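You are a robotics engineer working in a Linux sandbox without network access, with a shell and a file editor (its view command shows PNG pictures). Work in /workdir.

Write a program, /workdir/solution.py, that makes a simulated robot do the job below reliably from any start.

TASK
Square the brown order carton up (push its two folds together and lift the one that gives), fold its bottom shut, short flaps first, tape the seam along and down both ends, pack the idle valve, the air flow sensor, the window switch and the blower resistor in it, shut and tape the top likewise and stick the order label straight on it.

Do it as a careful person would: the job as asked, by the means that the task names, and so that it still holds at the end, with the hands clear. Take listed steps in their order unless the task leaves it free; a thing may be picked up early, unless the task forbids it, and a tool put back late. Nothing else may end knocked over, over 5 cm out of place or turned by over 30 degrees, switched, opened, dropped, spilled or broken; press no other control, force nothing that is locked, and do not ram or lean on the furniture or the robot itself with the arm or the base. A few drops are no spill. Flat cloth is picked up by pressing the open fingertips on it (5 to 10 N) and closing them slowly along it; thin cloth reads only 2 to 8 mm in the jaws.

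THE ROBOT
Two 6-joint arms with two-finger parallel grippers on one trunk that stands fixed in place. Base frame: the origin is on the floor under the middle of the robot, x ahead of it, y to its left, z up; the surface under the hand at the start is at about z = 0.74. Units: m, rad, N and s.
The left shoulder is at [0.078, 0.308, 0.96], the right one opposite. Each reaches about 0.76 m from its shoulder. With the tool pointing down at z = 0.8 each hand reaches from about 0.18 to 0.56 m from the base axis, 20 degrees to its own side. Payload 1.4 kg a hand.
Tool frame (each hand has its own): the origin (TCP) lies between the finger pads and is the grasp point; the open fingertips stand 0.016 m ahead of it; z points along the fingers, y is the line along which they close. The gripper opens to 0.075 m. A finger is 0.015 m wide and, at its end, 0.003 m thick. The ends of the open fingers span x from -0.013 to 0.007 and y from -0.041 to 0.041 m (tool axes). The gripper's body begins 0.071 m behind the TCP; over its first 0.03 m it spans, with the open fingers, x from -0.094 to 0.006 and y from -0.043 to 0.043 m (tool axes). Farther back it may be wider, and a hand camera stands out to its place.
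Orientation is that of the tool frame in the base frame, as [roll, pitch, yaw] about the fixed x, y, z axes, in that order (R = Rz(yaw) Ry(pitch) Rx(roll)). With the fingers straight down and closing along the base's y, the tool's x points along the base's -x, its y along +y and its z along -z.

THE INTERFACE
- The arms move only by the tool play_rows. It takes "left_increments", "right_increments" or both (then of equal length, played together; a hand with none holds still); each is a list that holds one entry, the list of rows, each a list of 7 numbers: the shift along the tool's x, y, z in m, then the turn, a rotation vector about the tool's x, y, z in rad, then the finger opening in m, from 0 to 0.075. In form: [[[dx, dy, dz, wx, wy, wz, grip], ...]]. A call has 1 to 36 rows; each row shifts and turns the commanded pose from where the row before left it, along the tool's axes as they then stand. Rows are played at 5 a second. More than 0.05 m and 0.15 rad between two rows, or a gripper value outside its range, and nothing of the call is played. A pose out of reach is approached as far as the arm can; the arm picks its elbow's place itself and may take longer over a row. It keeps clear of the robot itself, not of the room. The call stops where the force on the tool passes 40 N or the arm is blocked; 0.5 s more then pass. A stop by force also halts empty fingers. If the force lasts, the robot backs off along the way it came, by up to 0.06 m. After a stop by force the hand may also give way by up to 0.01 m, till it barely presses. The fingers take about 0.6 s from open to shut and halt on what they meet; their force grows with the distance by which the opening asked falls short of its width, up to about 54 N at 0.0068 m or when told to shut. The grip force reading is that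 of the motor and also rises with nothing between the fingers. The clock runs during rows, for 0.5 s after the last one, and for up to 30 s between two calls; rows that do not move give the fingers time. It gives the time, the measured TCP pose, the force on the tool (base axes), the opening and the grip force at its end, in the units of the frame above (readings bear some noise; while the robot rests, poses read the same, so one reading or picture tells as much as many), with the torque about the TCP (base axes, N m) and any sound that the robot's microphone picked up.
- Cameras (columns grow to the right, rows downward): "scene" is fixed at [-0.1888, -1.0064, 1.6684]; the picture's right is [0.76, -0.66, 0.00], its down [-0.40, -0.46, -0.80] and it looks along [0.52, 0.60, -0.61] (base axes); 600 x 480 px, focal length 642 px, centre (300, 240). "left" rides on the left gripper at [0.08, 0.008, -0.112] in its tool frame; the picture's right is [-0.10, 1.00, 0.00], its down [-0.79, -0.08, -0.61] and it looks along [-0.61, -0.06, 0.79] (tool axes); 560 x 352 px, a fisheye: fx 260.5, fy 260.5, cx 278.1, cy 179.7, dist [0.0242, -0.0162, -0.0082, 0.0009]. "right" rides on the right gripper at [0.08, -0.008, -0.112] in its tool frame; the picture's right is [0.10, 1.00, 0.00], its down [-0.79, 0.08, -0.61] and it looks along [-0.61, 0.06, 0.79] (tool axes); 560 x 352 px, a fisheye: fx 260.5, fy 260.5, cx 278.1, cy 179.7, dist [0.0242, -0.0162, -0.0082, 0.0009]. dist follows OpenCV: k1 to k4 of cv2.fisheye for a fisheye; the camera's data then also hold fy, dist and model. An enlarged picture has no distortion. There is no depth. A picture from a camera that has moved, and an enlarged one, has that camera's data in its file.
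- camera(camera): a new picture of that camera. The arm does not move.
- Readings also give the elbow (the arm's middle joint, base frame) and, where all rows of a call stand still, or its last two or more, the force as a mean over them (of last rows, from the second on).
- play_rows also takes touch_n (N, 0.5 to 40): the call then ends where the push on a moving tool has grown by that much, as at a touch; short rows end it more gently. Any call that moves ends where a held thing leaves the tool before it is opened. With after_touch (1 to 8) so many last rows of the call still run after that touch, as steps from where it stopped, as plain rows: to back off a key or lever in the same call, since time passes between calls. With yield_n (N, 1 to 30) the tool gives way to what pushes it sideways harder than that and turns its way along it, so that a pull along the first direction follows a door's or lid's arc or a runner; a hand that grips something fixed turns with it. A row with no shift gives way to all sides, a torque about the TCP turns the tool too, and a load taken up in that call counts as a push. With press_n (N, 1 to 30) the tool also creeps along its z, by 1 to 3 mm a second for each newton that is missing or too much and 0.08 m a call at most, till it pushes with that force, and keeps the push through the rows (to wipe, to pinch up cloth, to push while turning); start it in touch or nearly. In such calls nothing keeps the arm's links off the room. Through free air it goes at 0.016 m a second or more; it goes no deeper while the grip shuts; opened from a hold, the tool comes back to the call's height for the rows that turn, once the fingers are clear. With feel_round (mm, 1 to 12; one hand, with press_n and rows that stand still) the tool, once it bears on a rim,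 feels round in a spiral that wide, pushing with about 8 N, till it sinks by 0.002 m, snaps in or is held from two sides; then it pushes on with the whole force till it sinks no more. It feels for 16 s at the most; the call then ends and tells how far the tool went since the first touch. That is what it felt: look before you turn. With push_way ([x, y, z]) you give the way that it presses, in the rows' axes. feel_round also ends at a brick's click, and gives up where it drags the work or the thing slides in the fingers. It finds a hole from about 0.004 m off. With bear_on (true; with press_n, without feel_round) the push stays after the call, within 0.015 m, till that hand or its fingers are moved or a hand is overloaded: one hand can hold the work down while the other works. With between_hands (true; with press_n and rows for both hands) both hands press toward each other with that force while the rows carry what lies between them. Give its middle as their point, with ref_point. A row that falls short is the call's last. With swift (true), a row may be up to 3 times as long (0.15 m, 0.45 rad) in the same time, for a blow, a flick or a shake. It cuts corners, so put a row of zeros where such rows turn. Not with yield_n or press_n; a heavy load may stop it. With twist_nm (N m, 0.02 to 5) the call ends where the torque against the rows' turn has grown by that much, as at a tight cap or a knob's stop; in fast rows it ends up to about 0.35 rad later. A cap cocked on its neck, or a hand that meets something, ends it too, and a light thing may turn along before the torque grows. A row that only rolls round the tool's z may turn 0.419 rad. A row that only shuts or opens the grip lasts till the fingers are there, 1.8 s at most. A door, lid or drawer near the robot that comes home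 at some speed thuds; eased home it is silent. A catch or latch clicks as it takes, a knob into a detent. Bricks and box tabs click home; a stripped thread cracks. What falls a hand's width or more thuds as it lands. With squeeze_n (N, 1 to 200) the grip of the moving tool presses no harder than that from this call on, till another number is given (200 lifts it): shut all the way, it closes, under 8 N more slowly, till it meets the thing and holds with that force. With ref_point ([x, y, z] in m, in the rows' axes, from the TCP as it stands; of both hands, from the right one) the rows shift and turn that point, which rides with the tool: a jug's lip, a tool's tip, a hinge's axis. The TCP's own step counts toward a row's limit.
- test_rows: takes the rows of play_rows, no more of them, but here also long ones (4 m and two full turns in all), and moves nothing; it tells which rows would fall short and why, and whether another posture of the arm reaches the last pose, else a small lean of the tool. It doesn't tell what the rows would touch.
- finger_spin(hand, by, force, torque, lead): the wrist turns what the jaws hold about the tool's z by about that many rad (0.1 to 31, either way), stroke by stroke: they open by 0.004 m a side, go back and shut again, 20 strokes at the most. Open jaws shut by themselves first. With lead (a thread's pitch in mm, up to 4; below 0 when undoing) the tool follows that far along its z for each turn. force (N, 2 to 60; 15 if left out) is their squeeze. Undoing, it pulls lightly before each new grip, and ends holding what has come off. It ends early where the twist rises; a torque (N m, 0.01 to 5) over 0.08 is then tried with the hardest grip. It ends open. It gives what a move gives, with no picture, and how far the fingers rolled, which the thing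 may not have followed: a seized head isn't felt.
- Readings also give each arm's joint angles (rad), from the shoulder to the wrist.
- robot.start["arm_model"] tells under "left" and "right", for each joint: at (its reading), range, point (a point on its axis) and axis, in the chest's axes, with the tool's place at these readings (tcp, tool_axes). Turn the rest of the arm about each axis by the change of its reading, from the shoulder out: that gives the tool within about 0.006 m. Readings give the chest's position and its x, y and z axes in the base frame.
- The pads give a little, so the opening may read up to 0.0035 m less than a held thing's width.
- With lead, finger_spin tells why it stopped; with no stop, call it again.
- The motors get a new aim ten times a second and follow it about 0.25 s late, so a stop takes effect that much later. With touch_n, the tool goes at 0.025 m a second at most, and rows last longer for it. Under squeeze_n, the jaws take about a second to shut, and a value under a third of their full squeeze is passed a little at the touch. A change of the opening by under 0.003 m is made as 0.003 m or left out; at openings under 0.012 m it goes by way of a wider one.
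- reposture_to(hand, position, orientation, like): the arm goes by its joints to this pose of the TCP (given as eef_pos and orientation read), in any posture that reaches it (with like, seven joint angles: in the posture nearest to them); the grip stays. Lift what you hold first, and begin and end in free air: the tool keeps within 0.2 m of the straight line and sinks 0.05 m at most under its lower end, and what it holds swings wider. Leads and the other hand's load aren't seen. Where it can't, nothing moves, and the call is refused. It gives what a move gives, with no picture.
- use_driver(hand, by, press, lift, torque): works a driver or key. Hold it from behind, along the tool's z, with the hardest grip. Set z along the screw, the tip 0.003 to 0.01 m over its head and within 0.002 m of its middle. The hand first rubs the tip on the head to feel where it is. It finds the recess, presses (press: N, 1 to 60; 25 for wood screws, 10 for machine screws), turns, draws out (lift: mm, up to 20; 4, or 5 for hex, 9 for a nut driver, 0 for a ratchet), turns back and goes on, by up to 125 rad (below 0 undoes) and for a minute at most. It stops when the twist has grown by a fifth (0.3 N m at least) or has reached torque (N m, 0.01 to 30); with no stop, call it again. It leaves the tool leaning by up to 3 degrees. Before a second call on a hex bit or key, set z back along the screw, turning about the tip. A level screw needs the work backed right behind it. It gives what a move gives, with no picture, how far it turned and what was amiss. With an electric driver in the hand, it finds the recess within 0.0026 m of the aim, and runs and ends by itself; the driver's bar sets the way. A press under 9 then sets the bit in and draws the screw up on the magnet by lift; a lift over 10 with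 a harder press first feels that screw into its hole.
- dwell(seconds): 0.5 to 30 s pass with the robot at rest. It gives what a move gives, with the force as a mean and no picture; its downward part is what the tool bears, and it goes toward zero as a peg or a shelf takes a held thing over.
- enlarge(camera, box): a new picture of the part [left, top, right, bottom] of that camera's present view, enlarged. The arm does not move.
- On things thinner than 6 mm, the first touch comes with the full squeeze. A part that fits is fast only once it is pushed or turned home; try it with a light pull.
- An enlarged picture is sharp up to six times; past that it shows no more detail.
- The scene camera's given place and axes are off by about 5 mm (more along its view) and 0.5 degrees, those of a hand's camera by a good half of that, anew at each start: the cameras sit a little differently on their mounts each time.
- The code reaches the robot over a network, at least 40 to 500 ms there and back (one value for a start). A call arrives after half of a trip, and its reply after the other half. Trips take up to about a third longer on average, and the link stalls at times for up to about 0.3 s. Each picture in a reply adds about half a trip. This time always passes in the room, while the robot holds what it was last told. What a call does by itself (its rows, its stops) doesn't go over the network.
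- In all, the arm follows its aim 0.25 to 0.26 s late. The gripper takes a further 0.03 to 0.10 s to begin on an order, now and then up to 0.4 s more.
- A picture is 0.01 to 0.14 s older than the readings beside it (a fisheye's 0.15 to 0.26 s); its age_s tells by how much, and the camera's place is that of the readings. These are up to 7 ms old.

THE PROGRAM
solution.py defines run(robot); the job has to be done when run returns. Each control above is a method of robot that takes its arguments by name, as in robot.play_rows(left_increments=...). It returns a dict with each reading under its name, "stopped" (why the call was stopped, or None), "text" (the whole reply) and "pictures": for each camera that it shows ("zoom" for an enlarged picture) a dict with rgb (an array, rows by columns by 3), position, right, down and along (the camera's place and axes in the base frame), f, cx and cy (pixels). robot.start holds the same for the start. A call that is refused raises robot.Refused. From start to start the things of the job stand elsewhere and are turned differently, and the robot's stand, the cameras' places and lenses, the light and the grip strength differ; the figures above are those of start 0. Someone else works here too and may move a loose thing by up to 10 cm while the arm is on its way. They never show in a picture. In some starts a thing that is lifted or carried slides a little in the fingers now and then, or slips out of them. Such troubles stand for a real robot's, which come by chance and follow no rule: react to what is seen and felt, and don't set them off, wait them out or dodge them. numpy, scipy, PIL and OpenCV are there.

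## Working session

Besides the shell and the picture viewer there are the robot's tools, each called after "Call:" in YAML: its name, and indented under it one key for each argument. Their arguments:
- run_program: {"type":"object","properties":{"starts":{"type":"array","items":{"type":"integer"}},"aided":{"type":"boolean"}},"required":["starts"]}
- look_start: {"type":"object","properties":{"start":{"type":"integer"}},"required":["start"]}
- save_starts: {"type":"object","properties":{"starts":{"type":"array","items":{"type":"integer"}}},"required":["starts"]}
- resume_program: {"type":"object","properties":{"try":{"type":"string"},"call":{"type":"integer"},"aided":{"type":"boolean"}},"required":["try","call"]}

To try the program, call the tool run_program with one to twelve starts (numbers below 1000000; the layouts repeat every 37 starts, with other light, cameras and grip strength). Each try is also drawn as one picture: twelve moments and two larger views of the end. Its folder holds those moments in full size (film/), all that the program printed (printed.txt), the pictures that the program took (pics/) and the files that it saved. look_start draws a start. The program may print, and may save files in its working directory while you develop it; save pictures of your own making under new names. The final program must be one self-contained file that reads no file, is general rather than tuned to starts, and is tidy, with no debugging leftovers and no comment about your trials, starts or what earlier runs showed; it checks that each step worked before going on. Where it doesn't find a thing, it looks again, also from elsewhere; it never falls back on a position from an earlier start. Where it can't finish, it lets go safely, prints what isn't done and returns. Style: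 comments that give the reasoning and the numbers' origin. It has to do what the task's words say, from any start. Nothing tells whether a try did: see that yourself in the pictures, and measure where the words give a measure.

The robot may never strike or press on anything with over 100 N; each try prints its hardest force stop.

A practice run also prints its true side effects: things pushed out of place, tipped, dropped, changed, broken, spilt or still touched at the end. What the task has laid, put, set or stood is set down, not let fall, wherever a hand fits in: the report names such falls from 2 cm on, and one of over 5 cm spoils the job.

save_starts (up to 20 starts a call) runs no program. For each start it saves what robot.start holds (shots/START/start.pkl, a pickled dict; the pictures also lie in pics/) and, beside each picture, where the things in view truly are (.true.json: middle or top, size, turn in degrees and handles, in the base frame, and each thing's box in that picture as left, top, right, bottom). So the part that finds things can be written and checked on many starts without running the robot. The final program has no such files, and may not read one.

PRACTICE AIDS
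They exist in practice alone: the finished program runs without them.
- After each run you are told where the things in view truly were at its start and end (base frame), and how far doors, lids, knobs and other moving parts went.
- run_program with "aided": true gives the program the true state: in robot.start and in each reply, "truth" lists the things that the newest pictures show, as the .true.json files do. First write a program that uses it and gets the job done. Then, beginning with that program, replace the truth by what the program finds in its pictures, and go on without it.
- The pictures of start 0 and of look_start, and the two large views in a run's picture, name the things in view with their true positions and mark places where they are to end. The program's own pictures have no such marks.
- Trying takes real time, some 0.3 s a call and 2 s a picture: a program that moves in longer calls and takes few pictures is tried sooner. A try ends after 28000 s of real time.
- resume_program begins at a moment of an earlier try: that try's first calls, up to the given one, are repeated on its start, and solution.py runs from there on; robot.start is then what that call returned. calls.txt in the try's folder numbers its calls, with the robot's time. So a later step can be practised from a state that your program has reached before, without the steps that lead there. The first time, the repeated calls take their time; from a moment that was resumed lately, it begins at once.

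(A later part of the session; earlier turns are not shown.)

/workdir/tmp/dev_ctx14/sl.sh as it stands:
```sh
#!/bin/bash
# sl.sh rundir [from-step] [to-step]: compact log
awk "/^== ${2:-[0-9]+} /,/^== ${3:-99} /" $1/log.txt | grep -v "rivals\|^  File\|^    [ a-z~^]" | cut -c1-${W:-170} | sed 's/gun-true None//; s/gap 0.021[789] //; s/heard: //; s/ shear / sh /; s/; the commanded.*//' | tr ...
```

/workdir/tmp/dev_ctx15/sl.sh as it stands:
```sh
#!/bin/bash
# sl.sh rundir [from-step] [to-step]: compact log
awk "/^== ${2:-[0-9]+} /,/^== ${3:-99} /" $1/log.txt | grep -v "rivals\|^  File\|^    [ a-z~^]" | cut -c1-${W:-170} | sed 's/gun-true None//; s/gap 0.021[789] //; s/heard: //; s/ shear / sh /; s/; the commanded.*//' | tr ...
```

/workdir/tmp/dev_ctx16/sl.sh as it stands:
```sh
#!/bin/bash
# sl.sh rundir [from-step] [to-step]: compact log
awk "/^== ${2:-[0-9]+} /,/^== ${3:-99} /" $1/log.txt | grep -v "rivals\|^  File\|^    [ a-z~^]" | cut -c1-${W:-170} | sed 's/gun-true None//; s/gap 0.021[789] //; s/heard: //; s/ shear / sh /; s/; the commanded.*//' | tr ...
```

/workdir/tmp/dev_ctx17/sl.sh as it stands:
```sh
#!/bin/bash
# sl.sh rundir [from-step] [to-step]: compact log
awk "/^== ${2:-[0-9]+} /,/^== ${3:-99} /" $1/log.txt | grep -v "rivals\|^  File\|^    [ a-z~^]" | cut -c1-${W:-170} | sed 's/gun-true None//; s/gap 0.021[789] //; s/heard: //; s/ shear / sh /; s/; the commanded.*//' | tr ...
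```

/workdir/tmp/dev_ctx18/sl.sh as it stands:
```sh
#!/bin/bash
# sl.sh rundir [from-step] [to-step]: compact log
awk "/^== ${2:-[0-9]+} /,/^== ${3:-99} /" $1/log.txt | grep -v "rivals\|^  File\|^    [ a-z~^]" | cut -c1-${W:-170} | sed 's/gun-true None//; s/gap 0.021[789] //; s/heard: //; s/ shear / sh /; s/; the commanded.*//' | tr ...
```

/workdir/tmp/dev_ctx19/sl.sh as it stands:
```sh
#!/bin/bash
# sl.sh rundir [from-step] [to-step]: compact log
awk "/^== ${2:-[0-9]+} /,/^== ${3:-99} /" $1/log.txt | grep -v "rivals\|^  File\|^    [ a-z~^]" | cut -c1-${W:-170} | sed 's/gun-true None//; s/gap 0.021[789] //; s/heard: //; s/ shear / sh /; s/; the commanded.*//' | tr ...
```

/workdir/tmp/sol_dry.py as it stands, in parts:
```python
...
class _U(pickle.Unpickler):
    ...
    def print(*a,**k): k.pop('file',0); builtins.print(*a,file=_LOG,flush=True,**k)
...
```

```bash
cd /workdir && ls -la --time-style=full-iso runs/110_*/film.png | awk '{print $7,$9}' | cut -c1-8,19- | tr '\n' ' '; echo; dev/sl.sh runs/110_start149 7 10 | sed 's/| [lr] [0-9.]* err[^|]*//g' | cut -c1-6500
```

```text
00:00:00 runs/110_start125/film.png 00:00:00 runs/110_start140/film.png 00:00:00 runs/110_start143/film.png 00:00:00 runs/110_start144/film.png 00:00:00 runs/110_start145/film.png 00:00:00 runs/110_start146/film.png 00:00:00 runs/110_start147/film.png 00:00:00 runs/110_start148/film.png 00:00:00 runs/110_start149/film.png 00:00:00 runs/110_start150/film.png 00:00:00 runs/110_start151/film.png 00:00:00 runs/110_start152/film.png 
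== 7 packing the parts [589] t=1248| work cost 18.0|workplace right[1.04] [(61, 58, -25)]|carry_towards right[0 1000 1000] [(0, 0, 73), (0, 0, 46)]| r pinch 0.0029 err [-0 -1 -1] [1 1 3]| r over 0.0029 err [-3 -3 -1] [-6 1 -4]| seen [604] t=1282 match 0.972 [0.46 -0.206 0.793] yaw -44.0 sh 0.0 moved [0 -6] | true ftf=3 lw=89 [-0 6 -5] 1.5| work cost 1.0|lay_ready left[2.14] [(0, 0, 79)]| parts [610] 0.322 0.119 y69 m0.91 | 0.322 0.117 y69 m0.00|gap 0.0389| l down 0.0389 err [-4 -0 -3] [0 -0 1]| work cost 1.0|pack_next right[0.94] [(-17, 21, -110)]| parts [626] 0.318 0.135 y59 m0.88 | 0.320 0.130 y60 m0.00|gap 0.0396|stow right[3.21] [(-1, 22, -111), (-9, 21, -111), (-13, 21, -112), (-13, 21, -112), (-13, 21, -112), (-17, 21, -110), (-17, 21, -110)]| r down 0.0396 err [0 1 -2] [0 0 2]| seen [639] t=1371 match 0.983 [0.457 -0.207 0.793] yaw -44.7 sh 0.0 moved [-3 -1] | true ftf=3 lw=89 [-3 4 -5] 0.8| true i [-115 195 -81] y-46 t0 | a [-217 30 -86] y53 t0 | w [-49 -30 -76] y-14 t0 | b [-256 217 -84] y-15 t0| work cost 0.9|lay_ready left[3.09] [(0, 0, -100)]| parts [644] 0.421 0.132 y-59 m0.89 | 0.418 0.132 y-59 m0.00| >> [646] stopped in row 1 (left hand): the held thing left the tool|gap 0.0336| l down 0.0336 err [-3 0 -2] [0 -1 0]| work cost 0.9|pack_next right[1.82] [(3, 39, -115)]| parts [660] 0.407 0.132 y79 m0.91 | 0.410 0.130 y80 m0.00|gap 0.0343|stow right[2.84] [(3, 39, -115), (3, 39, -115), (3, 39, -115), (3, 39, -115), (3, 39, -115), (3, 39, -115), (3, 39, -115)]| r down 0.0343 err [1 1 1] [0 0 2]| seen [673] t=1460 match 0.977 [0.458 -0.208 0.793] yaw -45.3 sh 0.0 moved [0 -0] | true ftf=3 lw=89 [-2 4 -5] 0.2| true i [-117 194 -81] y-45 t0 | a [-218 28 -86] y54 t0 | w [-50 -30 -76] y-13 t0 | b [-48 44 -76] y-10 t0| work cost 0.8|pack_next right[1.63] [(21, -6, -102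)]| parts [679] 0.317 -0.030 y9 m0.49 | 0.316 -0.029 y9 m0.00|gap 0.0526|stow right[2.13] [(37, -7, -105), (33, -7, -105), (29, -6, -104), (25, -6, -104), (21, -5, -104), (21, -5, -105), (21, -6, -102)]| r down 0.0523 err [1 -1 2] [4 1 -2]| seen [693] t=1516 match 0.973 [0.459 -0.203 0.793] yaw -46.5 sh 0.0 moved [1 5] | true ftf=3 lw=89 [-3 6 -4] 0.4| true i [-119 188 -81] y-44 t0 | a [21 29 -80] y-11 t3 | w [-48 -33 -76] y-13 t0 | b [-54 45 -76] y-13 t0| work cost 0.9|lay_ready left[3.55] [(18, -9, 27)]| parts [699] 0.506 0.014 y-88 m0.89 | 0.510 0.020 y88 m0.00|gap 0.0478| l down 0.0478 err [-2 -0 0] [1 -1 -1]| work cost 0.5|pack_next right[1.4] [(5, -14, -111)]| parts [714] 0.403 0.073 y-59 m0.85 | 0.410 0.070 y-60 m0.00|gap 0.0475|stow right[3.89] [(17, -18, -110), (13, -16, -111), (5, -14, -111), (5, -14, -111), (5, -14, -111), (6, -14, -115), (5, -14, -111)]| r down 0.0475 err [4 0 1] [4 2 -4]| seen [729] t=1612 match 0.971 [0.459 -0.205 0.793] yaw -46.4 sh 0.0 moved [0 -2] | true ftf=3 lw=89 [-3 4 -5] 0.6| true i [18 -23 -75] y-5 t4 | a [20 43 -80] y-9 t3 | w [-58 -33 -76] y-5 t0 | b [-56 47 -76] y-13 t0|SAVED s8 after call 730 t=1612|== 8 folding the top [730] t=1612| work cost 0.5|stroke_flap left[0.12 inf 0.14 0.58] [(80, -1, -20), (80, -1, -20), (80, 0, -10), (80, -1, -10), (75, -1, -10), (70, -1, -10), (60, -1, -10), (50, 0, -10)]| seen [741] t=1640 match 0.990 [0.51 -0.26 0.793] yaw -44.4 sh 0.0 moved [51 -56] | true ftf=3 lw=89 [-1 5 -5] 1.8|stroke_flap right[inf 323.62 inf 1.32] [(32, -25, -92), (31, -26, -90), (30, -27, -88), (29, -28, -85), (19, -26, -85), (20, -3, -81), (15, -2, -73), (15, -2, -74| seen [751] t=1661 match 0.967 [0.484 -0.227 0.793] yaw -45.8 sh 0.0 moved [-26 33] | true ftf=3 lw=89 [1 4 -5] 0.3|squeeze_crease right[1931.46 3.36] [(11,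 4, -46), (7, 7, -47), (7, 7, -47), (7, 7, -47), (10, 4, -47)]| seen [760] t=1683 match 0.971 [0.486 -0.227 0.793] yaw -45.1 sh 0.0 moved [2 -0] | true ftf=3 lw=89 [2 4 -5] 0.9| work cost 1.6|workplace right[0.26] [(63, 55, -23)]|shove right[0.03 1090.74 1053.53] [(21, 36, 34)]| shove from [0.486 -0.227] -45 to [0.449 -0.193] -40 goal [0.48 -0.15] -40|MISSED the right arm is blocked on its way| seen [771] t=1708 match 0.992 [0.599 -0.204 0.793] yaw -70.5 sh 0.0 moved [113 23] | true ftf=3 rtf=-8 [4 2 -5] -1.6| work cost 29.7|workplace right[0.5] [(63, 55, -23)]|shove right[0.15 1210.31 1114.99] [(52, 55, -36)]| shove from [0.599 -0.204] -71 to [0.557 -0.124] -53 goal [0.48 -0.15] -40| seen [778] t=1727 match 0.798 [0.633 -0.218 0.793] yaw -71.2 sh 0.0 moved [76 -94] | true ftf=3 lw=89 [37 -32 -14] -6.1| seen [782] t=1734 match 0.969 [0.584 -0.172 0.793] yaw -63.9 sh 0.0 moved [27 -48] | true ftf=3 [-5 14 -5] -1.0| work cost 25.7|workplace right[0.42] [(63, 55, -23)]|shove right[0.13 1169 1090.7 ] [(52, 55, -36)]| shove from [0.584 -0.172] -64 to [0.533 -0.098] -46 goal [0.48 -0.15] -40| seen [789] t=1751 match 0.933 [0.617 -0.145 0.793] yaw -31.9 sh 0.0 moved [84 -46] | true ftf=3 lw=89 [23 41 -18] 28.6| work cost 35.0|workplace right[0.39] [(63, 55, -23)]|shove right[1.55 1158.12 1107.34] [(48, 21, 20)]| shove from [0.617 -0.145] -32 to [0.577 -0.115] -42 goal [0.48 -0.15] -40|MISSED the right arm is blocked on its way| seen [800] t=1779 match 0.990 [0.595 -0.181 0.793] yaw -57.6 sh 0.0 moved [-21 -36] | true ftf=3 rtf=-3 lw=89 [0 4 -5] -0.3| work cost 18.8|workplace right[0.41] [(63, 55, -23)]|shove left[1.81 1165.68 1101.57] [(50, -4, -47)]| shove from [0.595 -0.181] -58 to [0.55 -0.219] -41 goal [0.48 -0.15] -40| seen [808] t=1800 match 0.955 [0.556 -0.222 0.793] yaw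 -31.2 sh 0.0 moved [7 -3] | true ftf=4 rtf=-3 lw=89 [0 5 -4] -0.3| work cost 31.1|workplace right[0.33] [(63, 55, -23)]|shove right[0.69 1128.31 1020.79] [(45, 38, 16)]| shove from [0.556 -0.222] -31 to [0.483 -0.171] -40 goal [0.48 -0.15] -40| seen [815] t=1824 match 0.990 [0.48 -0.155 0.793] yaw -47.9 sh 0.0 moved [-3 16] | true ftf=4 lw=89 [-1 5 -5] -0.1| work cost 0.9|stroke_flap left[0.18 inf 0.23 1.21] [(75, 16, 28), (75, 16, 28), (75, 14, 19), (75, 14, 19), (75, 13, 9), (70, 13, 9), (60, 13, 9), (50, 12, 8)]| seen [827] t=1849 match 0.994 [0.512 -0.192 0.793] yaw -46.2 sh 0.0 moved [32 -37] | true ftf=4 lw=89 [-2 5 -5] 0.6|stroke_flap right[inf 116.54 128.72 1 ] [(36, -27, -80), (36, -27, -80), (35, -29, -78), (34, -30, -75), (28, -30, -73), (27, -17, -67), (22, -15, -58), (20, -2, -| seen [841] t=1883 match 0.895 [0.512 -0.191 0.793] yaw -45.8 sh 0.0 moved [0 1] | true ftf=4 rtf=-5 lw=89 [-2 6 -5] 0.9|squeeze_crease right[1720.91 3.52] [(18, 2, -42), (11, 10, -42), (11, 10, -42), (11, 10, -42), (14, 7, -43)]| seen [850] t=1906 match 0.923 [0.524 -0.19 0.793] yaw -38.3 s
```

```bash
cd /workdir && dev/sl.sh runs/110_start152 7 8 | cut -c1-4500; grep "parts \[" runs/110_start152/log.txt | head -1
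```

```text
== 7 packing the parts [343] t=872| work cost 25.5|workplace right[2.29] [(62, 57, -24)]|carry_towards right[0 1000 1000] [(0, 0, 79), (0, 0, 48)]| r pinch 0.0030 err [0 -0 -3] [-1 -0 2]| r over 0.0030 err [-2 2 -0] [-5 -0 -2]| seen [358] t=913 match 0.969 [0.463 -0.227 0.782] yaw -51.3 sh 0.0 moved [3 -2] | true lw=90 [-2 9 -7] 0.5| work cost 2.1|workplace right[2.06] [(62, 57, -24)]| cost here 3.0 best 0.4| draw in: 17.5 to 4.6, reach 3.5 [-0.1 -0.1 0 ]|drag right[3.46 1141.42] [(29, 17, 87), (28, 19, 67), (8, 35, 82)]| r there err [-4 -16 -12] [-4 2 5]| parts [369] 0.531 0.009 y79 m0.78 | 0.386 0.036 y-63 m0.52| parts [372] 0.318 -0.504 y-25 m0.66 | 0.513 -0.678 y-41 m0.09 | 0.459 -0.604 y-67 m-0.04 | 0.530 0.011 y78 m0.84 | 0.385 0.043 y-62 m0.69| parts [375] 0.315 -0.501 y-13 m0.66 | 0.585 -0.689 y24 m-0.62 | 0.512 -0.679 y-35 m0.12 | 0.530 0.011 y79 m0.80 | 0.383 0.044 y-62 m0.65| parts [378] 0.315 -0.501 y-17 m0.77 | 0.529 0.012 y79 m0.75 | 0.383 0.045 y-62 m0.72 | 0.206 -0.922 y10 m-0.40| parts [381] 0.317 -0.500 y-17 m0.79 | 0.530 0.012 y80 m0.72 | 0.385 0.044 y-62 m0.68| parts [384] 0.317 -0.500 y-18 m0.80 | 0.530 0.012 y80 m0.72 | 0.385 0.044 y-62 m0.68|MISSED a part is not in sight| seen [392] t=1007 match 0.976 [0.409 -0.259 0.782] yaw -69.4 sh 0.0 moved [-54 -32] | true lw=90 [-6 5 -7] 1.5| parts [395] 0.525 0.012 y77 m0.80 | 0.380 0.044 y-64 m0.69| parts [398] 0.525 0.012 y78 m0.82 | 0.380 0.045 y-64 m0.74 | 0.596 -0.317 y-50 m0.20| parts [401] 0.316 -0.498 y-18 m0.92 | 0.526 0.012 y78 m0.80 | 0.380 0.046 y-63 m0.73 | 0.596 -0.317 y-50 m0.20| work cost 10.8|workplace right[3.26] [(66, 51, -19)]|carry_towards right[2.09 1000 1000.14] [(0, -10, -92), (-5, -9, -60)]| r pinch 0.0030 err [0 2 -1] [1 -1 2]| r over 0.0030 err [-1 2 0] [-4 -3 -3]| seen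 [416] t=1061 match 0.969 [0.434 -0.198 0.782] yaw -88.9 sh 0.0 moved [-6 2] | true lw=90 [-6 8 -7] 1.0| work cost 31.4|workplace right[3.23] [(66, 51, -19)]|carry_towards right[1.69 1000 1000 ] [(0, 0, 100), (0, 0, 54)]| r pinch 0.0030 err [-1 0 -1] [-3 -0 3]| r over 0.0030 err [-3 0 0] [-6 1 -3]| seen [430] t=1099 match 0.971 [0.453 -0.176 0.782] yaw -48.1 sh 0.0 moved [-7 -1] | true lw=90 [-6 8 -7] 1.3| work cost 3.1|workplace right[2.98] [(66, 51, -19)]|lay_ready right[3.01] [(0, 0, -13)]| parts [434] 0.318 -0.497 y-19 m0.95 | 0.316 -0.498 y-18 m0.00|gap 0.0392| r down 0.0392 err [-2 1 -3] [-0 -0 1]| work cost 3.1|workplace right[2.98] [(66, 51, -19)]|pack_next right[1.82] [(10, 38, -105)]| parts [445] 0.355 -0.501 y-20 m0.86 | 0.350 -0.500 y-20 m0.00|gap 0.0396|stow right[1.19] [(22, 41, -105), (16, 41, -108), (14, 39, -105), (10, 38, -105), (10, 38, -105), (10, 38, -105), (10, 38, -105)]| r down 0.0396 err [-2 2 0] [0 -0 1]| seen [460] t=1176 match 0.983 [0.453 -0.177 0.782] yaw -48.2 sh 0.0 moved [0 -2] | true lw=90 [-6 6 -7] 1.2| true i [214 -6 -78] y-77 t0 | a [-201 100 -83] y-17 t0 | w [-50 41 -74] y-8 t0 | b [-76 186 -81] y-56 t0| work cost 3.0|workplace right[2.98] [(66, 51, -19)]|pack_next right[2.22] [(-16, 27, -105)]| parts [467] 0.383 0.042 y-64 m0.53 | 0.380 0.046 y-63 m0.00|gap 0.0496|stow right[2.68] [(2, 30, -108), (-5, 28, -107), (-10, 28, -108), (-16, 27, -105), (-16, 27, -105), (-16, 27, -105), (-16, 27, -105)]| r down 0.0496 err [1 -0 -2] [-1 -0 1]| seen [480] t=1240 match 0.974 [0.449 -0.181 0.782] yaw -48.4 sh 0.0 moved [-4 -3] | true lw=90 [-5 7 -7] 1.5| true i [215 -0 -78] y-77 t0 | a [-44 -32 -76] y-19 t0 | w [-50 42 -74] y-8 t0 | b [-76 191 -81] y-56 t0| work cost 3.3|workplace right[2.99] [(66, 51, -19)]|lay_ready left[2.54] [(34, -23, 30)]|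 parts [487] 0.538 0.012 y74 m0.87 | 0.526 0.012 y78 m0.00|MISSED the left arm cannot reach| seen [497] t=1288 match 0.978 [0.448 -0.182 0.782] yaw -49.2 sh 0.0 moved [-1 -1] | true lw=90 [-6 5 -7] 0.7| parts [500] 0.527 0.014 y77 m0.88 | 0.471 0.177 y-6 m0.59| work cost 3.2|workplace right[1.86] [(62, 57, -24)]|shove left[0 1047.15 1021.07] [(30, -4, -94)]| shove from [0.448 -0.182] -49 to [0.474 -0.212] -49 goal [0.46 -0.225] -50| seen [508] t=1313 match 0.971 [0.471 -0.206 0.782] yaw -48.5 sh 0.0 moved [-3 6] | true lw=90 [-7 11 -7] 1.0| work cost 2.0|workplace right[1.82] [(62, 57, -24)]|lay_ready left[3.17] [(9, -4, 23)]| parts [511] 0.472 0.181 y-9 m-0.64 | 0.471 0.177 y-6 m0.00|MISSED a part has been moved| seen [521] t=1348 match 0.980 [0.472 -0.211 0.782] yaw -48.4 sh 0.0 moved [1 -5] | true lw=90 [-6 6 -7] 1.1| parts [524] 0.526 0.013 y77 m0.89| parts [527] 0.525 0.014 y76 m0.91| parts 
  parts [29] 0.682 -0.257 y-52 m0.83 | 0.487 -0.148 y-4 m0.91 | 0.528 0.014 y76 m0.83 | 0.384 0.044 y-66 m0.75
```

```bash
cd /workdir && cat dev/m_fold.py; dev/sl.sh runs/110_start149 8 9 | cut -c1-1100; echo; grep -nE "^== |MISSED" runs/110_start149/log.txt | head -14 | cut -c1-120
```

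```text
# ------------------------------------------------------------------ folding the flaps
# A crease resists with 0.25 to 0.5 N m, far more than the light carton's friction on
# the table can answer. So no flap is pushed from the side: it is pressed from above.

BITE = 0.025                                  # how far the fingers reach over a flap's edge


def astride(holds, carton, edge, angle, lean, reach, finger=0.0):
    """Tool poses with the jaws across a flap. holds: place along the crease, tilt along it and which way round.
    The point that lies finger metres outward of the jaws' middle comes onto the flap, reach from the crease."""
    spot, tilt, turned = holds.T
    tilt = np.radians(tilt)[:, None]
    R = carton.flap(edge, lean)[:3, :3] @ frame_zy(np.sin(tilt) * Y - np.cos(tilt) * Z, turned[:, None] * X)
    point = at(carton.flap(edge, angle), spot[:, None] * Y + reach * Z)
    return held_at(point + finger * carton.flap(edge, lean)[:3, 0], R)


class Folding(Erecting):

    def plan_stroke(self, side, edge, angles, across, aside=0.0, others_way=()):
        """The fingers' underside stays within 25 degrees of level, so that friction holds both on the flap's edge
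        and on the table. The hand comes from outside the carton, or from across it."""
        carton = self.carton
        inward, along, _, middle = carton.crease(edge)[:3].T
        backward = inward if across else -inward                  # from the fingertips to the wrist
        R = attitudes(side, middle, range(15, 86, 5), range(-70, 71, 10), range(-100, 101, 10))
        R = R[-R[:, :, 2] @ backward > 0.8 * np.abs(R[:, :, 2] @ along)]
        ridges = RIDGE_WAY @ np.swapaxes(R, 1, 2)
        slopes = np.degrees(np.arctan2(ridges[..., 2], ridges @ backward))
        slope, lowest = slopes.min(1), (np.arange(len(R)), slopes.argmin(1))
        tips, ridges = (RIDGE_START @ np.swapaxes(R, 1, 2))[lowest], ridges[lowest]
        bearing = tips + BITE * ridges / length(cross(ridges, along))[:, None]
        steps, liking = [], []
        for angle in angles:
            point, under = at(carton.flap(edge, angle), FLAP * Z), bearing
            if not across:
                off = slope - np.interp(angle, (0, 30, 70, 90, 120), (0, 8, 10, 14, 40))
            elif angle < 80:
                off = slope - 8
            else:
                point, under = at(carton.flap(edge, angle), (FLAP - BITE) * Z), tips
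                off = np.minimum(slope - 20, 0)
            fit = np.abs(off) < 9
            if not fit.any():
                return None, np.inf
            spots = np.repeat(np.linspace(-1, 1, 3) * (0.02 if edge in ENDS else 0.035), fit.sum())
            steps.append(pose(point + (aside + spots[:, None]) * along - np.tile(under[fit], (3, 1)), np.tile(R[fit], (3, 1, 1))))
            liking.append(10 * np.abs(spots) + np.tile(off[fit] / 12, 3) ** 2)
        for k, T in enumerate(others_way):
            liking[k] += crowding(side, inverse(side, steps[k])[0], 0, swept(other(side), [T]))
        boxes = self.boxes("carton") + (carton.boxes(left=180, right=90) if edge == LEFT else carton.boxes(**{edge: 180}))
        way, worst = self.choose(side, steps, [boxes] * len(steps), liking, opening=0, alone=True)
        return way, worst + 0.3 * across

    def hold_near_flap(self, way):
        """The left hand keeps it level from beyond the carton's end, clear of the right flap and of the hand that folds that."""
        spots = at(self.carton.flap(NEAR, 98), grid([0], (0.02, 0.03, 0.04), (0.045, 0.06)))
        options = np.concatenate([poking(spot, attitudes(LEFT, spot, range(20, 66, 5), rolls=range(-45, 46, 15)), Z) for spot in spots])
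        boxes = self.boxes("carton") + [box for angle in (0, 30, 60, 90) for box in self.carton.boxes(near=180, right=angle)]
        T = self.beside(LEFT, options, 0.06, boxes, 0, swept(RIGHT, way))
        self.go_both({LEFT: pose(0.06 * Z) @ T, RIGHT: pose(0.03 * Z) @ way[0]})
        self.line({LEFT: T}, pace=0.01, push={LEFT: -4 * Z})
        trace(self, LEFT, 'hold')

    def stroke(self, side, edge, angles, way):
        """Lay the shut fingers flat on a flap's edge and stroke it over. Gives how many steps the flap followed."""
        inward = self.carton.crease(edge)[:3, 0]
        for k, (angle, T) in enumerate(zip(angles, way)):
            # The weight that tips a short flap over, measured; a long crease takes more by its length.
            push = np.interp(angle, (0, 15, 50), (0.5, 1.2, 0)) * inward - np.interp(angle, (0, 15, 30, 70, 110), (3.5, 6.5, 7.5, 5, 3)) * Z
            if edge in SIDES:
                push *= LONG / SHORT * np.interp(angle, (45, 90), (1, 2.3 if edge == LEFT else 1))
            self.line({side: T}, pace=0.008, push={side: push})
            trace(self, side, angle)
            if edge in SIDES and self.arm[side].lag[2] > 0.016:       # it is wedged on a short flap
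                self.stay([side], 10, push={side: push - 10 * Z})
                trace(self, side, 'harder')
            if self.arm[side].lag[2] > 0.025:
                return k
        return len(way)

    def lift_off(self, side, way):
        """Back along a stroke as far as the flap springs after the fingers, and up."""
        self.line({side: way[::-1] + [pose(0.05 * Z) @ way[0]]}, pace=0.015, push={side: 0 * Z})

    def stroke_flap(self, edge):
        """Tells whether it gave. The right hand folds both long flaps, the left one from across the right one."""
        angles = (min(self.carton.folded[edge], 12), 15, 30, 50, 70, 88) + (106, 120) * (edge in ENDS)
        hands = product(SIDES, (False, True)) if edge in ENDS else [(RIGHT, edge == LEFT)]
        plans = [(*self.plan_stroke(side, edge, angles, across), side) for side, across in hands]
        way, _, side = min(plans, key=lambda plan: plan[1])
        note(self, side, way, [plan[1] for plan in plans])
        if edge == RIGHT:
            self.hold_near_flap(way)
        else:
            self.make_room(side)
            self.go(side, pose(0.03 * Z) @ way[0], 0)
        done = self.stroke(side, edge, angles, way)
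        self.lift_off(side, way[min(done, 3):done + 1])
        if edge == RIGHT:
            self.line({LEFT: pose(0.06 * Z) @ self.arm[LEFT].aim}, pace=0.015, push={LEFT: 0 * Z})
        return done == len(way)

    def fold_long_flap(self, edge):
        """Tells whether it has gone over; it then springs back to about 45 degrees, and else to about 12."""
        gave = self.stroke_flap(edge)
        self.carton.folded[edge] = 12
        self.find_carton([self.carton.moved()] * int(gave), **{edge: 45 if gave else 12})
        return self.carton.folded[edge] == 45

    def plan_squeeze(self, side, edge, stations):
        carton = self.carton
        holds = grid(np.linspace(-0.05, 0.05, 11), range(-40, 41, 5), (1, -1))
        boxes, leans = self.boxes("carton") + carton.boxes(**{edge: 180}), np.arange(-40, 41, 5)
        poses = np.array([[astride(holds, carton, edge, angle, lean, reach, -opening / 2) for lean in leans]
                          for angle, reach, opening in stations])
        costs = np.array([self.strain(side, T, boxes, opening=station[2], alone=True)[1] + leans[:, None] ** 2 / 900
                          for T, station in zip(poses, stations)])
        total = costs.min(1).sum(0) + 10 * np.abs(holds[:, 0]) + (holds[:, 1] / 30) ** 2
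        best = total.argmin()
        return [T[cost[:, best].argmin(), best] for T, cost in zip(poses, costs)], total.min()

    def squeeze_crease(self, edge, until, seconds):
        """A short flap springs back by 50 to 75 degrees and would jam the long ones.
        Press it down with one finger and shut the jaws on it and its wall, so that it stays level."""
        gap = 0.009 + 0.035 * np.tan(np.radians(180 - until))
        first = min(self.carton.folded[edge], 80)
        stations = [(32, 0.088, OPEN), (first, 0.05, OPEN), (90, 0.05, OPEN), (120, 0.056, OPEN), (until + 6, 0.033, gap)]
        plans = [(*self.plan_squeeze(side, edge, stations), side) for side in SIDES]
        way, _, side = min(plans, key=lambda plan: plan[1])
        note(self, side, way, [plan[1] for plan in plans])
        self.make_room(side)
        self.go(side, way[0], OPEN)
        self.line({side: way[1:4]}, pace=0.008, push={side: -3.5 * Z})
        self.line({side: way[4]}, pace=0.002, grip={side: (OPEN, gap)}, squeeze_n=12)
        self.wait(seconds)
        trace(self, side, until)
        self.line({side: way[3]}, pace=0.004, grip={side: (gap, OPEN)})
        self.line({side: way[2::-1]}, pace=0.012, push={side: 0 * Z})
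== 8 folding the top [730] t=1612| work cost 0.5|stroke_flap left[0.12 inf 0.14 0.58] [(80, -1, -20), (80, -1, -20), (80, 0, -10), (80, -1, -10), (75, -1, -10), (70, -1, -10), (60, -1, -10), (50, 0, -10)]| l 0.0 err [-3 -0 -1] [-1 2 7]| l 15 err [-3 -2 0] [-5 6 9]| l 30 err [-3 -3 9] [-5 7 12]| l 50 err [1 -9 29] [-5 6 11]| seen [741] t=1640 match 0.990 [0.51 -0.26 0.793] yaw -44.4 sh 0.0 moved [51 -56] | true ftf=3 lw=89 [-1 5 -5] 1.8|stroke_flap right[inf 323.62 inf 1.32] [(32, -25, -92), (31, -26, -90), (30, -27, -88), (29, -28, -85), (19, -26, -85), (20, -3, -81), (15, -2, -73), (15, -2, -74| r 0.0 err [-8 -2 -4] [1 -0 5]| r 15 err [-2 -6 -2] [7 -2 3]| r 30 err [3 -8 7] [7 -2 7]| r 50 err [12 -13 26] [6 -3 7]| seen [751] t=1661 match 0.967 [0.484 -0.227 0.793] yaw -45.8 sh 0.0 moved [-26 33] | true ftf=3 lw=89 [1 4 -5] 0.3|squeeze_crease right[1931.46 3.36] [(11, 4, -46), (7, 7, -47), (7, 7, -47), (7, 7, -47), (10, 4, -47)]| r 160 err [11 -12 41] [6 -1 13]| seen [760] t=1683 match 0.971 [0.486 -0.227 0.793] yaw -45.1 sh 0.0 moved [2 -0] | true ftf=3 lw=89 [2 4 -5] 0.9| work cost 

1:== 0 finding the things [0] t=0
5:== 1 making room [29] t=51
13:== 2 squaring the carton up [59] t=112
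39:== 3 standing it up [106] t=243
56:== 4 folding the bottom [136] t=323
104:== 5 taping the bottom [200] t=470
167:MISSED stopped in row 6 (right hand): the held thing left the tool; the commanded pose is now the measured one
209:MISSED the tape has not taken
256:== 6 turning it over [537] t=1134
282:== 7 packing the parts [589] t=1248
338:== 8 folding the top [730] t=1612
359:MISSED the right arm is blocked on its way
376:MISSED the right arm is blocked on its way
543:== 9 taping the top [1062] t=2404
```

```bash
cd /workdir && awk '/^== 5/{f=1} /^== 8/{f=0} f' runs/110_start149/log.txt | grep -E "^== |seen|t=.*box|MISSED|carry" | sed 's/match.*| true//; s/box \[.*//' | cut -c1-90 | head -32; for d in runs/110_* runs/106_*; do echo -n "${d#runs/}: "; awk '/^== [48]/{f=1;printf "| "} f&&/seen/{for(i=1;i<=NF;i++) if($i~/^[fb][tb]f=/) printf "%s ",$i; f=0}' $d/log.txt; echo; done | grep "f="
```

```text
== 5 taping the bottom [200] t=470
  seen [219] t=508  rbf=92 ftf=14 lw=89 [ 6. 17. -4.] -2.7
  seen [291] t=646  ftf=4 lw=89 [-1.  4. -6.] 2.1
  seen [298] t=666  ftf=4 [-1.  5. -6.] 2.3
  seen [315] t=708  lw=89 [-0.  7. -6.] 0.3
MISSED stopped in row 6 (right hand): the held thing left the tool; the commanded pose is 
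  seen [340] t=753  ftf=3 lw=89 [-2. 10. -6.] -0.8
  seen [397] t=864  ftf=6 lw=89 [ 2.  9. -5.] -0.9
MISSED the tape has not taken
  seen [457] t=980  ftf=4 lw=89 [-2.  8. -6.] 1.3
  seen [475] t=1017  ftf=3 lw=89 [ 0.  8. -6.] -0.1
  seen [537] t=1134  ftf=3 lw=89 [-1.  6. -6.] 2.2
== 6 turning it over [537] t=1134
  seen [545] t=1162  ftf=3 lw=89 [-5.  8. -6.] 0.6
  seen [553] t=1184  ftf=3 lw=89 [ 1.  7. -6.] 1.6
   t=1208.2 bbf=90 fbf=90 lbf=90 rbf=90 ftf=3 lw=89  
  seen [571] t=1219  ftf=3 lw=89 [-2.  8. -9.] 0.6
   t=1236.8 bbf=90 fbf=90 lbf=90 rbf=90 ftf=3 lw=89  
  seen [589] t=1248  ftf=3 lw=89 [-3.  9. -5.] 0.6
== 7 packing the parts [589] t=1248
carry_towards right[   0. 1000. 1000.] [(0, 0, 73), (0, 0, 46)]
  seen [604] t=1282  ftf=3 lw=89 [-0.  6. -5.] 1.5
  seen [639] t=1371  ftf=3 lw=89 [-3.  4. -5.] 0.8
  seen [673] t=1460  ftf=3 lw=89 [-2.  4. -5.] 0.2
  seen [693] t=1516  ftf=3 lw=89 [-3.  6. -4.] 0.4
  seen [729] t=1612  ftf=3 lw=89 [-3.  4. -5.] 0.6
110_start143: | bbf=-5 | 
110_start146: | bbf=-4 | 
110_start147: | bbf=-8 | 
110_start149: | | ftf=3 
106_start137: | bbf=-4 | 
106_start138: | bbf=-3 | 
106_start141: | bbf=-5 | 
106_start142: | bbf=-4 | 
```

```bash
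cd /workdir && sed -n 150,215p runs/110_start149/log.txt | grep -v "heard" | cut -c1-150 | sed -n 1,52p
```

```text
  seen [298] t=666 match 0.990 [ 0.456 -0.217  0.876] yaw -29.0 shear 0.0 moved [ 8. -4.] | true ftf=4 [-1.  5. -6.] 2.3
  rivals [(7988, 0.0, 525, -245, 0.8)]
  work cost 1.8
workplace right[0.61] [(57, 61, -29)]
  gun [304] match 0.98 [ 0.422 -0.724  0.77 ] 12 [ 9.  7. -4.] 2.1
SAVED ready0_304 after call 304 t=678
beside left[0.3] [(45, 5, -5)]
beside left[0.3] [(45, 5, -5)]
hold_flaps right[0] [(32, 59, 10)]
   r across err [ -5.  -4. -14.] [-0. -1. 14.]
   l hold err [-12.  13.  -5.] [-3.  3. 23.]
   l alone err [-13.  12.  -6.] [-5.  3. 24.]
  seen [315] t=708 match 0.989 [ 0.457 -0.213  0.876] yaw -30.8 shear 0.0 moved [1. 4.] | true lw=89 [-0.  7. -6.] 0.3
  rivals [(11219, 0.0, -346, 0, -0.19)]
  handle 0.56 1125.6952
  [323] gap 0.0218 roller [ 371. -400. -125.] F [ 3. -3. -7.] 
   >> [324] stopped in row 6 (right hand): the held thing left the tool; the commanded pose is now the measured one
MISSED stopped in row 6 (right hand): the held thing left the tool; the commanded pose is now the measured one
  gun [338] match 0.97 [ 0.445 -0.725  0.77 ] 26 [ 7.  3. -4.] 2.3
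  seen [340] t=753 match 0.941 [ 0.46  -0.206  0.876] yaw -32.8 shear 0.0 moved [3. 6.] | true ftf=3 lw=89 [-2. 10. -6.] -0.8
  rivals [(20701, 0.0, 457, -274, 0.69), (19951, 0.0, 433, -281, 0.65)]
  work cost 0.5
  gun [346] match 0.98 [ 0.443 -0.723  0.77 ] 25 [ 5.  5. -4.] 1.4
  draw in: 158.6 to 0.7, reach 0.0 [-0.025  0.05   0.   ]
drag right[   0.03 1055.9 ] [(15, -1, -102), (10, -1, -101), (5, 0, -100)]
   r there err [-13.  20.  -5.] [ 4. -5. 12.]
  gun [360] match 0.99 [ 0.405 -0.648  0.77 ] 21 [ 5.  6. -4.] 1.5
lay_gun_ready right[0.04] [(2, 15, 100)]
shift_gun right[0.] [(5, 14, -72)]
  handle 0.85 1259.102
  [369] gap 0.0218 roller [ 316. -316. -122.] F [ 1.  1. -6.] 
   r down 0.0218 err [ 0. -2.  2.] [ 1. -1. -3.]
  gun [382] match -0.20 [ 0.988 -0.927  0.77 ] 160 [ 574. -260.   -4.] 142.1
  gun [385] match 0.99 [ 0.419 -0.662  0.77 ] 20 [ 5.  5. -4.] 2.0
SAVED ready0_385 after call 385 t=833
beside left[0.3] [(44, 10, -10)]
beside left[0.3] [(44, 10, -10)]
hold_flaps right[0] [(32, 59, 11)]
   r across err [ -5.  -1. -15.] [-0. -1. 12.]
   l hold err [-11.  13.  -9.] [-2.  3. 24.]
   l alone err [-13.   8. -10.] [-3.  3. 23.]
  seen [397] t=864 match 0.976 [ 0.464 -0.209  0.876] yaw -32.7 shear 0.0 moved [ 4. -3.] | true ftf=6 lw=89 [ 2.  9. -5.] -0.9
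  rivals [(11296, -0.0, -512, 0, -0.27)]
  handle 0.63 1137.4915
  [406] gap 0.0218 roller [ 334. -331. -122.] F [-1.  1. -6.] 
  in hand 0.71 [ 6.  1. -8.]
  [417] gap 0.0218 roller [128.   3. -35.] F [13.  1. -1.] TRUE h-0 c7 r17
  [419] gap 0.0218 roller [127.   0. -11.] F [12.  1. -3.] TRUE h-2 c4 r13
  [424] gap 0.0218 roller [107.  -2.  11.] F [6. 0. 4.] TRUE h2 c7 r15
  [426] gap 0.0218 roller [40. -5. 11.] F [5. 0. 4.] TRUE h3 c7 r13
beside left[0.4] [(33, -37, -18)]
  [432] gap 0.0218 roller [-23.  -4.  12.] F [3. 1. 4.] TRUE h3 c7 r14
```

```bash
cd /workdir && sed -n 104,149p runs/110_start149/log.txt | cut -c1-150 | sed 's/ \+/ /g' | tr '\n' '|'; echo; grep -h "alone" -A1 runs/1{03,05,06,10}_*/log.txt | grep -o " [fb]tf=-\?[0-9]\{1,2\} " | grep -v "=[4-9][0-9]" | sort | uniq -c | tr '\n' ' '
```

```text
== 5 taping the bottom [200] t=470| work cost 0.7| gun [206] match 0.97 [ 0.42 -0.726 0.77 ] 11 [ 8. 3. -4.] 3.0|SAVED ready0 after call 206 t=481|beside left[0.3] [(45, 6, -6)]|beside left[0.3] [(45, 6, -6)]|hold_flaps right[0] [(38, 61, 3)]| r across err [-1. -4. -9.] [ 4. -1. 18.]| l hold err [-12. 6. -5.] [-1. -0. 21.]| l alone err [-11. 7. -5.] [-1. 2. 20.]| seen [219] t=508 match 0.939 [ 0.445 -0.234 0.876] yaw -43.5 shear 0.0 moved [-5. -4.] | true rbf=92 ftf=14 lw=89 [ 6. 17. -4.] -2.7| rivals [(19029, 0.0, -2474, 0, -0.99)]| handle 0.34 1103.4678| [227] gap 0.0218 roller [ 443. -286. -124.] F [ 3. -2. -6.] | in hand 0.82 [ 0. 1. -5.]| >> [236] heard: rip| [238] gap 0.0218 roller [132. 4. -34.] F [ 9. 1. -3.] TRUE h1 c2 r3| >> [239] heard: rip| [240] gap 0.0218 roller [130. 3. -10.] F [13. 2. -3.] TRUE h1 c2 r3| >> [244] heard: rip| [245] gap 0.0218 roller [106. 1. 12.] F [5. 1. 4.] TRUE h7 c5 r3| >> [246] heard: rip, rip, rip| [247] gap 0.0218 roller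 [40. -3. 12.] F [4. 1. 4.] TRUE h10 c7 r3|beside left[0.6] [(32, -54, 18)]| >> [252] heard: rip| [253] gap 0.0218 roller [-21. -0. 13.] F [3. 2. 5.] TRUE h10 c7 r4| >> [254] heard: rip, rip, rip| [255] gap 0.0218 roller [-72. -1. 13.] F [1. 2. 4.] TRUE h14 c11 r7| >> [256] heard: rip, rip| [257] gap 0.0218 roller [-108. -1. 13.] F [1. 0. 5.] TRUE h19 c15 r9| [262] gap 0.0218 roller [-133. -0. -10.] F [-6. 2. -2.] TRUE h24 c21 r15| [264] gap 0.0218 roller [-133. 0. -27.] F [-6. -0. -0.] TRUE h24 c22 r18| [271] gap 0.0218 roller [-133. 1. -69.] F [-6. -1. 2.] | [272] gap 0.0218 roller [-132. 4. -69.] F [-8. -1. -6.] | [273] gap 0.0218 roller [-132. 14. -59.] F [-10. -1. -4.] | [274] gap 0.0218 roller [-133. 22. -54.] F [-10. -1. -3.] | [275] gap 0.0218 roller [-132. 27. -50.] F [-10. -1. -2.] | [276] gap 0.0218 roller [-133. 34. -46.] F [-10. -1. -2.] | >> [277] heard: snap| r down 0.0218 err [2. 1. 3.] [-1. -0. -2.]| seen [291] t=646 match 0.992 [ 0.484 -0.229 0.876] yaw -20.9 shear 0.0 moved [39. 5.] | true ftf=4 lw=89 [-1. 4. -6.] 2.1| rivals [(14535, 0.0, 1489, -402, 0.96), (13340, 0.0, 1407, -442, 0.91)]| work cost 30.0|workplace right[0.7] [(57, 61, -29)]|shove right[ 0.61 1087.69 1046.75] [(36, 35, 43)]| shove from [ 0.484 -0.229] -21 to [ 0.448 -0.212] -29 goal [ 0.46 -0.2 ] -40|
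      2  btf=3        3  btf=4        2  btf=5        1  ftf=-3        3  ftf=10        1  ftf=11        1  ftf=14        6  ftf=3        4  ftf=4        8  ftf=5        6  ftf=6        1  ftf=7        1  ftf=8        6  ftf=9  
```

```bash
cd /workdir && cat > tmp/d3.py <<'E'
import glob,re,collections
n=0
for d in sorted(glob.glob('runs/10[356]_*')+glob.glob('runs/094_*')+glob.glob('runs/110_*')):
    if '149' in d: continue
    cur=None
    for l in open(d+'/log.txt'):
        if l.startswith('== '): st=int(l.split()[1])
        if l.startswith('stroke_flap'): cur=[] if l.count('(')==8 else None
        elif cur is not None and ' err ' in l: cur.append(l.split()[1])
        elif cur is not None and 'seen' in l:
            n+=1
            if len(cur)<8: print(d[5:],st,cur[-1],l.split('moved')[1].strip())
            cur=None
print(n)
E
python3 tmp/d3.py; grep -n "def share_seen" -A62 dev/m_eyes.py; grep SAVED runs/110_start149/log.txt | sed -n 8,16p | tr '\n' ' '
```

```text
105_start130 8 106 [-6. 11.] | true ltf=66 rtf=37 lw=88 [-15.  -6.   1.] -0.5
106_start139 8 106 [-11.  13.] | true ltf=63 rtf=36 lw=88 [-12.   2.  -4.] -0.6
106_start143 8 106 [-12.  17.] | true ltf=64 rtf=35 lw=88 [ 1. 10. -6.] 1.1
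200
93:    def share_seen(self, side, tools, points, past=()):
94-        """How many of these points the hand's camera shows, past the fingers and some boxes, for each tool pose."""
95-        mount, view, clear = self.eye[side]
96-        cameras = tools @ mount
97-        ways = points - cameras[:, None, :3, 3]
98-        shown = view.sample(clear, at(view.frame, ways @ cameras[:, :3, :3]))
99-        for box in past:
100-            shown *= box.entry(cameras[:, None, :3, 3], ways) > 1
101-        return shown.mean(1)
102-
103-    def face(self, side, points, distance, again=0, past=()):
104-        """Move the hand no more than it takes to see the points from above. Each time again it goes elsewhere."""
105-        arm, middle = self.arm[side], points.mean(0)
106-        random = np.random.default_rng(again)
107-        q = np.clip(arm.q + random.normal(0, 0.7, (6000, 6)) * random.uniform(size=(6000, 1)), LOW + 0.1, HIGH - 0.1)
108-        tools = forward(side, q)
109-        way = middle - (tools @ self.eye[side][0])[:, :3, 3]
110-        travel = np.abs((q - arm.q) * SWEEP).max(1)
111-        costs = (2 * np.abs(travel - 0.2 * (again > 0)) - 3 * self.share_seen(side, tools, points, past) + 1.5 * unit(way)[:, 2]
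112-                 + 2 * np.log(length(way) / distance) ** 2 + 10 * (q[:, 2] < 0.6))
113-        good = np.argsort(costs)[:500]
114-        cramped = self.gaps(side, q[good], self.boxes())[1].min(1) < 0.035
115-        self.go(side, tools[good[cramped.argmin()]], 0)
116-
117-    def look_at(self, side, *where):
118-        self.face(side, *where)
119-        return self.look(side)
SAVED ready0_304 after call 304 t=678 SAVED ready0_385 after call 385 t=833 SAVED ready0_463 after call 463 t=988 SAVED s6 after call 537 t=1134 SAVED shoved after call 553 t=1184 SAVED s7 after call 589 t=1248 SAVED s8 after call 730 t=1612 SAVED short4 after call 933 t=2101 SAVED short4_983 after call 983 t=2217 
```

```bash
cd /workdir && ls dev dev/mods && wc -l dev/mods/*.py && cp -r dev tmp/dev_ctx20 && cat dev/mods/m_job.py && cat dev/mods/m_tape.py
```

```text
dev/mods

dev:
base.py
dbg.py
dry.py
go.sh
guard.py
kin.py
last.sh
lay.py
lf.py
lg.sh
m_arm.py
m_body.py
m_carry.py
m_carton.py
m_erect.py
m_eyes.py
m_find.py
m_fold.py
m_job.py
m_kin.py
m_label.py
m_pack.py
m_plan.py
m_shove.py
m_tape.py
m_things.py
m_view.py
mk.sh
mods
mont.py
off.py
old_twist.py
p.sh
seen.sh
sl.sh
strip.py
stubs.py
sub.py
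sum.sh
tp.py
worlds.pkl
x_fold.py
x_gun.py
x_run.pywc: 'dev/mods/*.py': Not a directory
```

```bash
cd /workdir && cat dev/mods/m_fold.py && cat dev/mods/m_carry.py
```

```text
cat: dev/mods/m_fold.py: Not a directory
```

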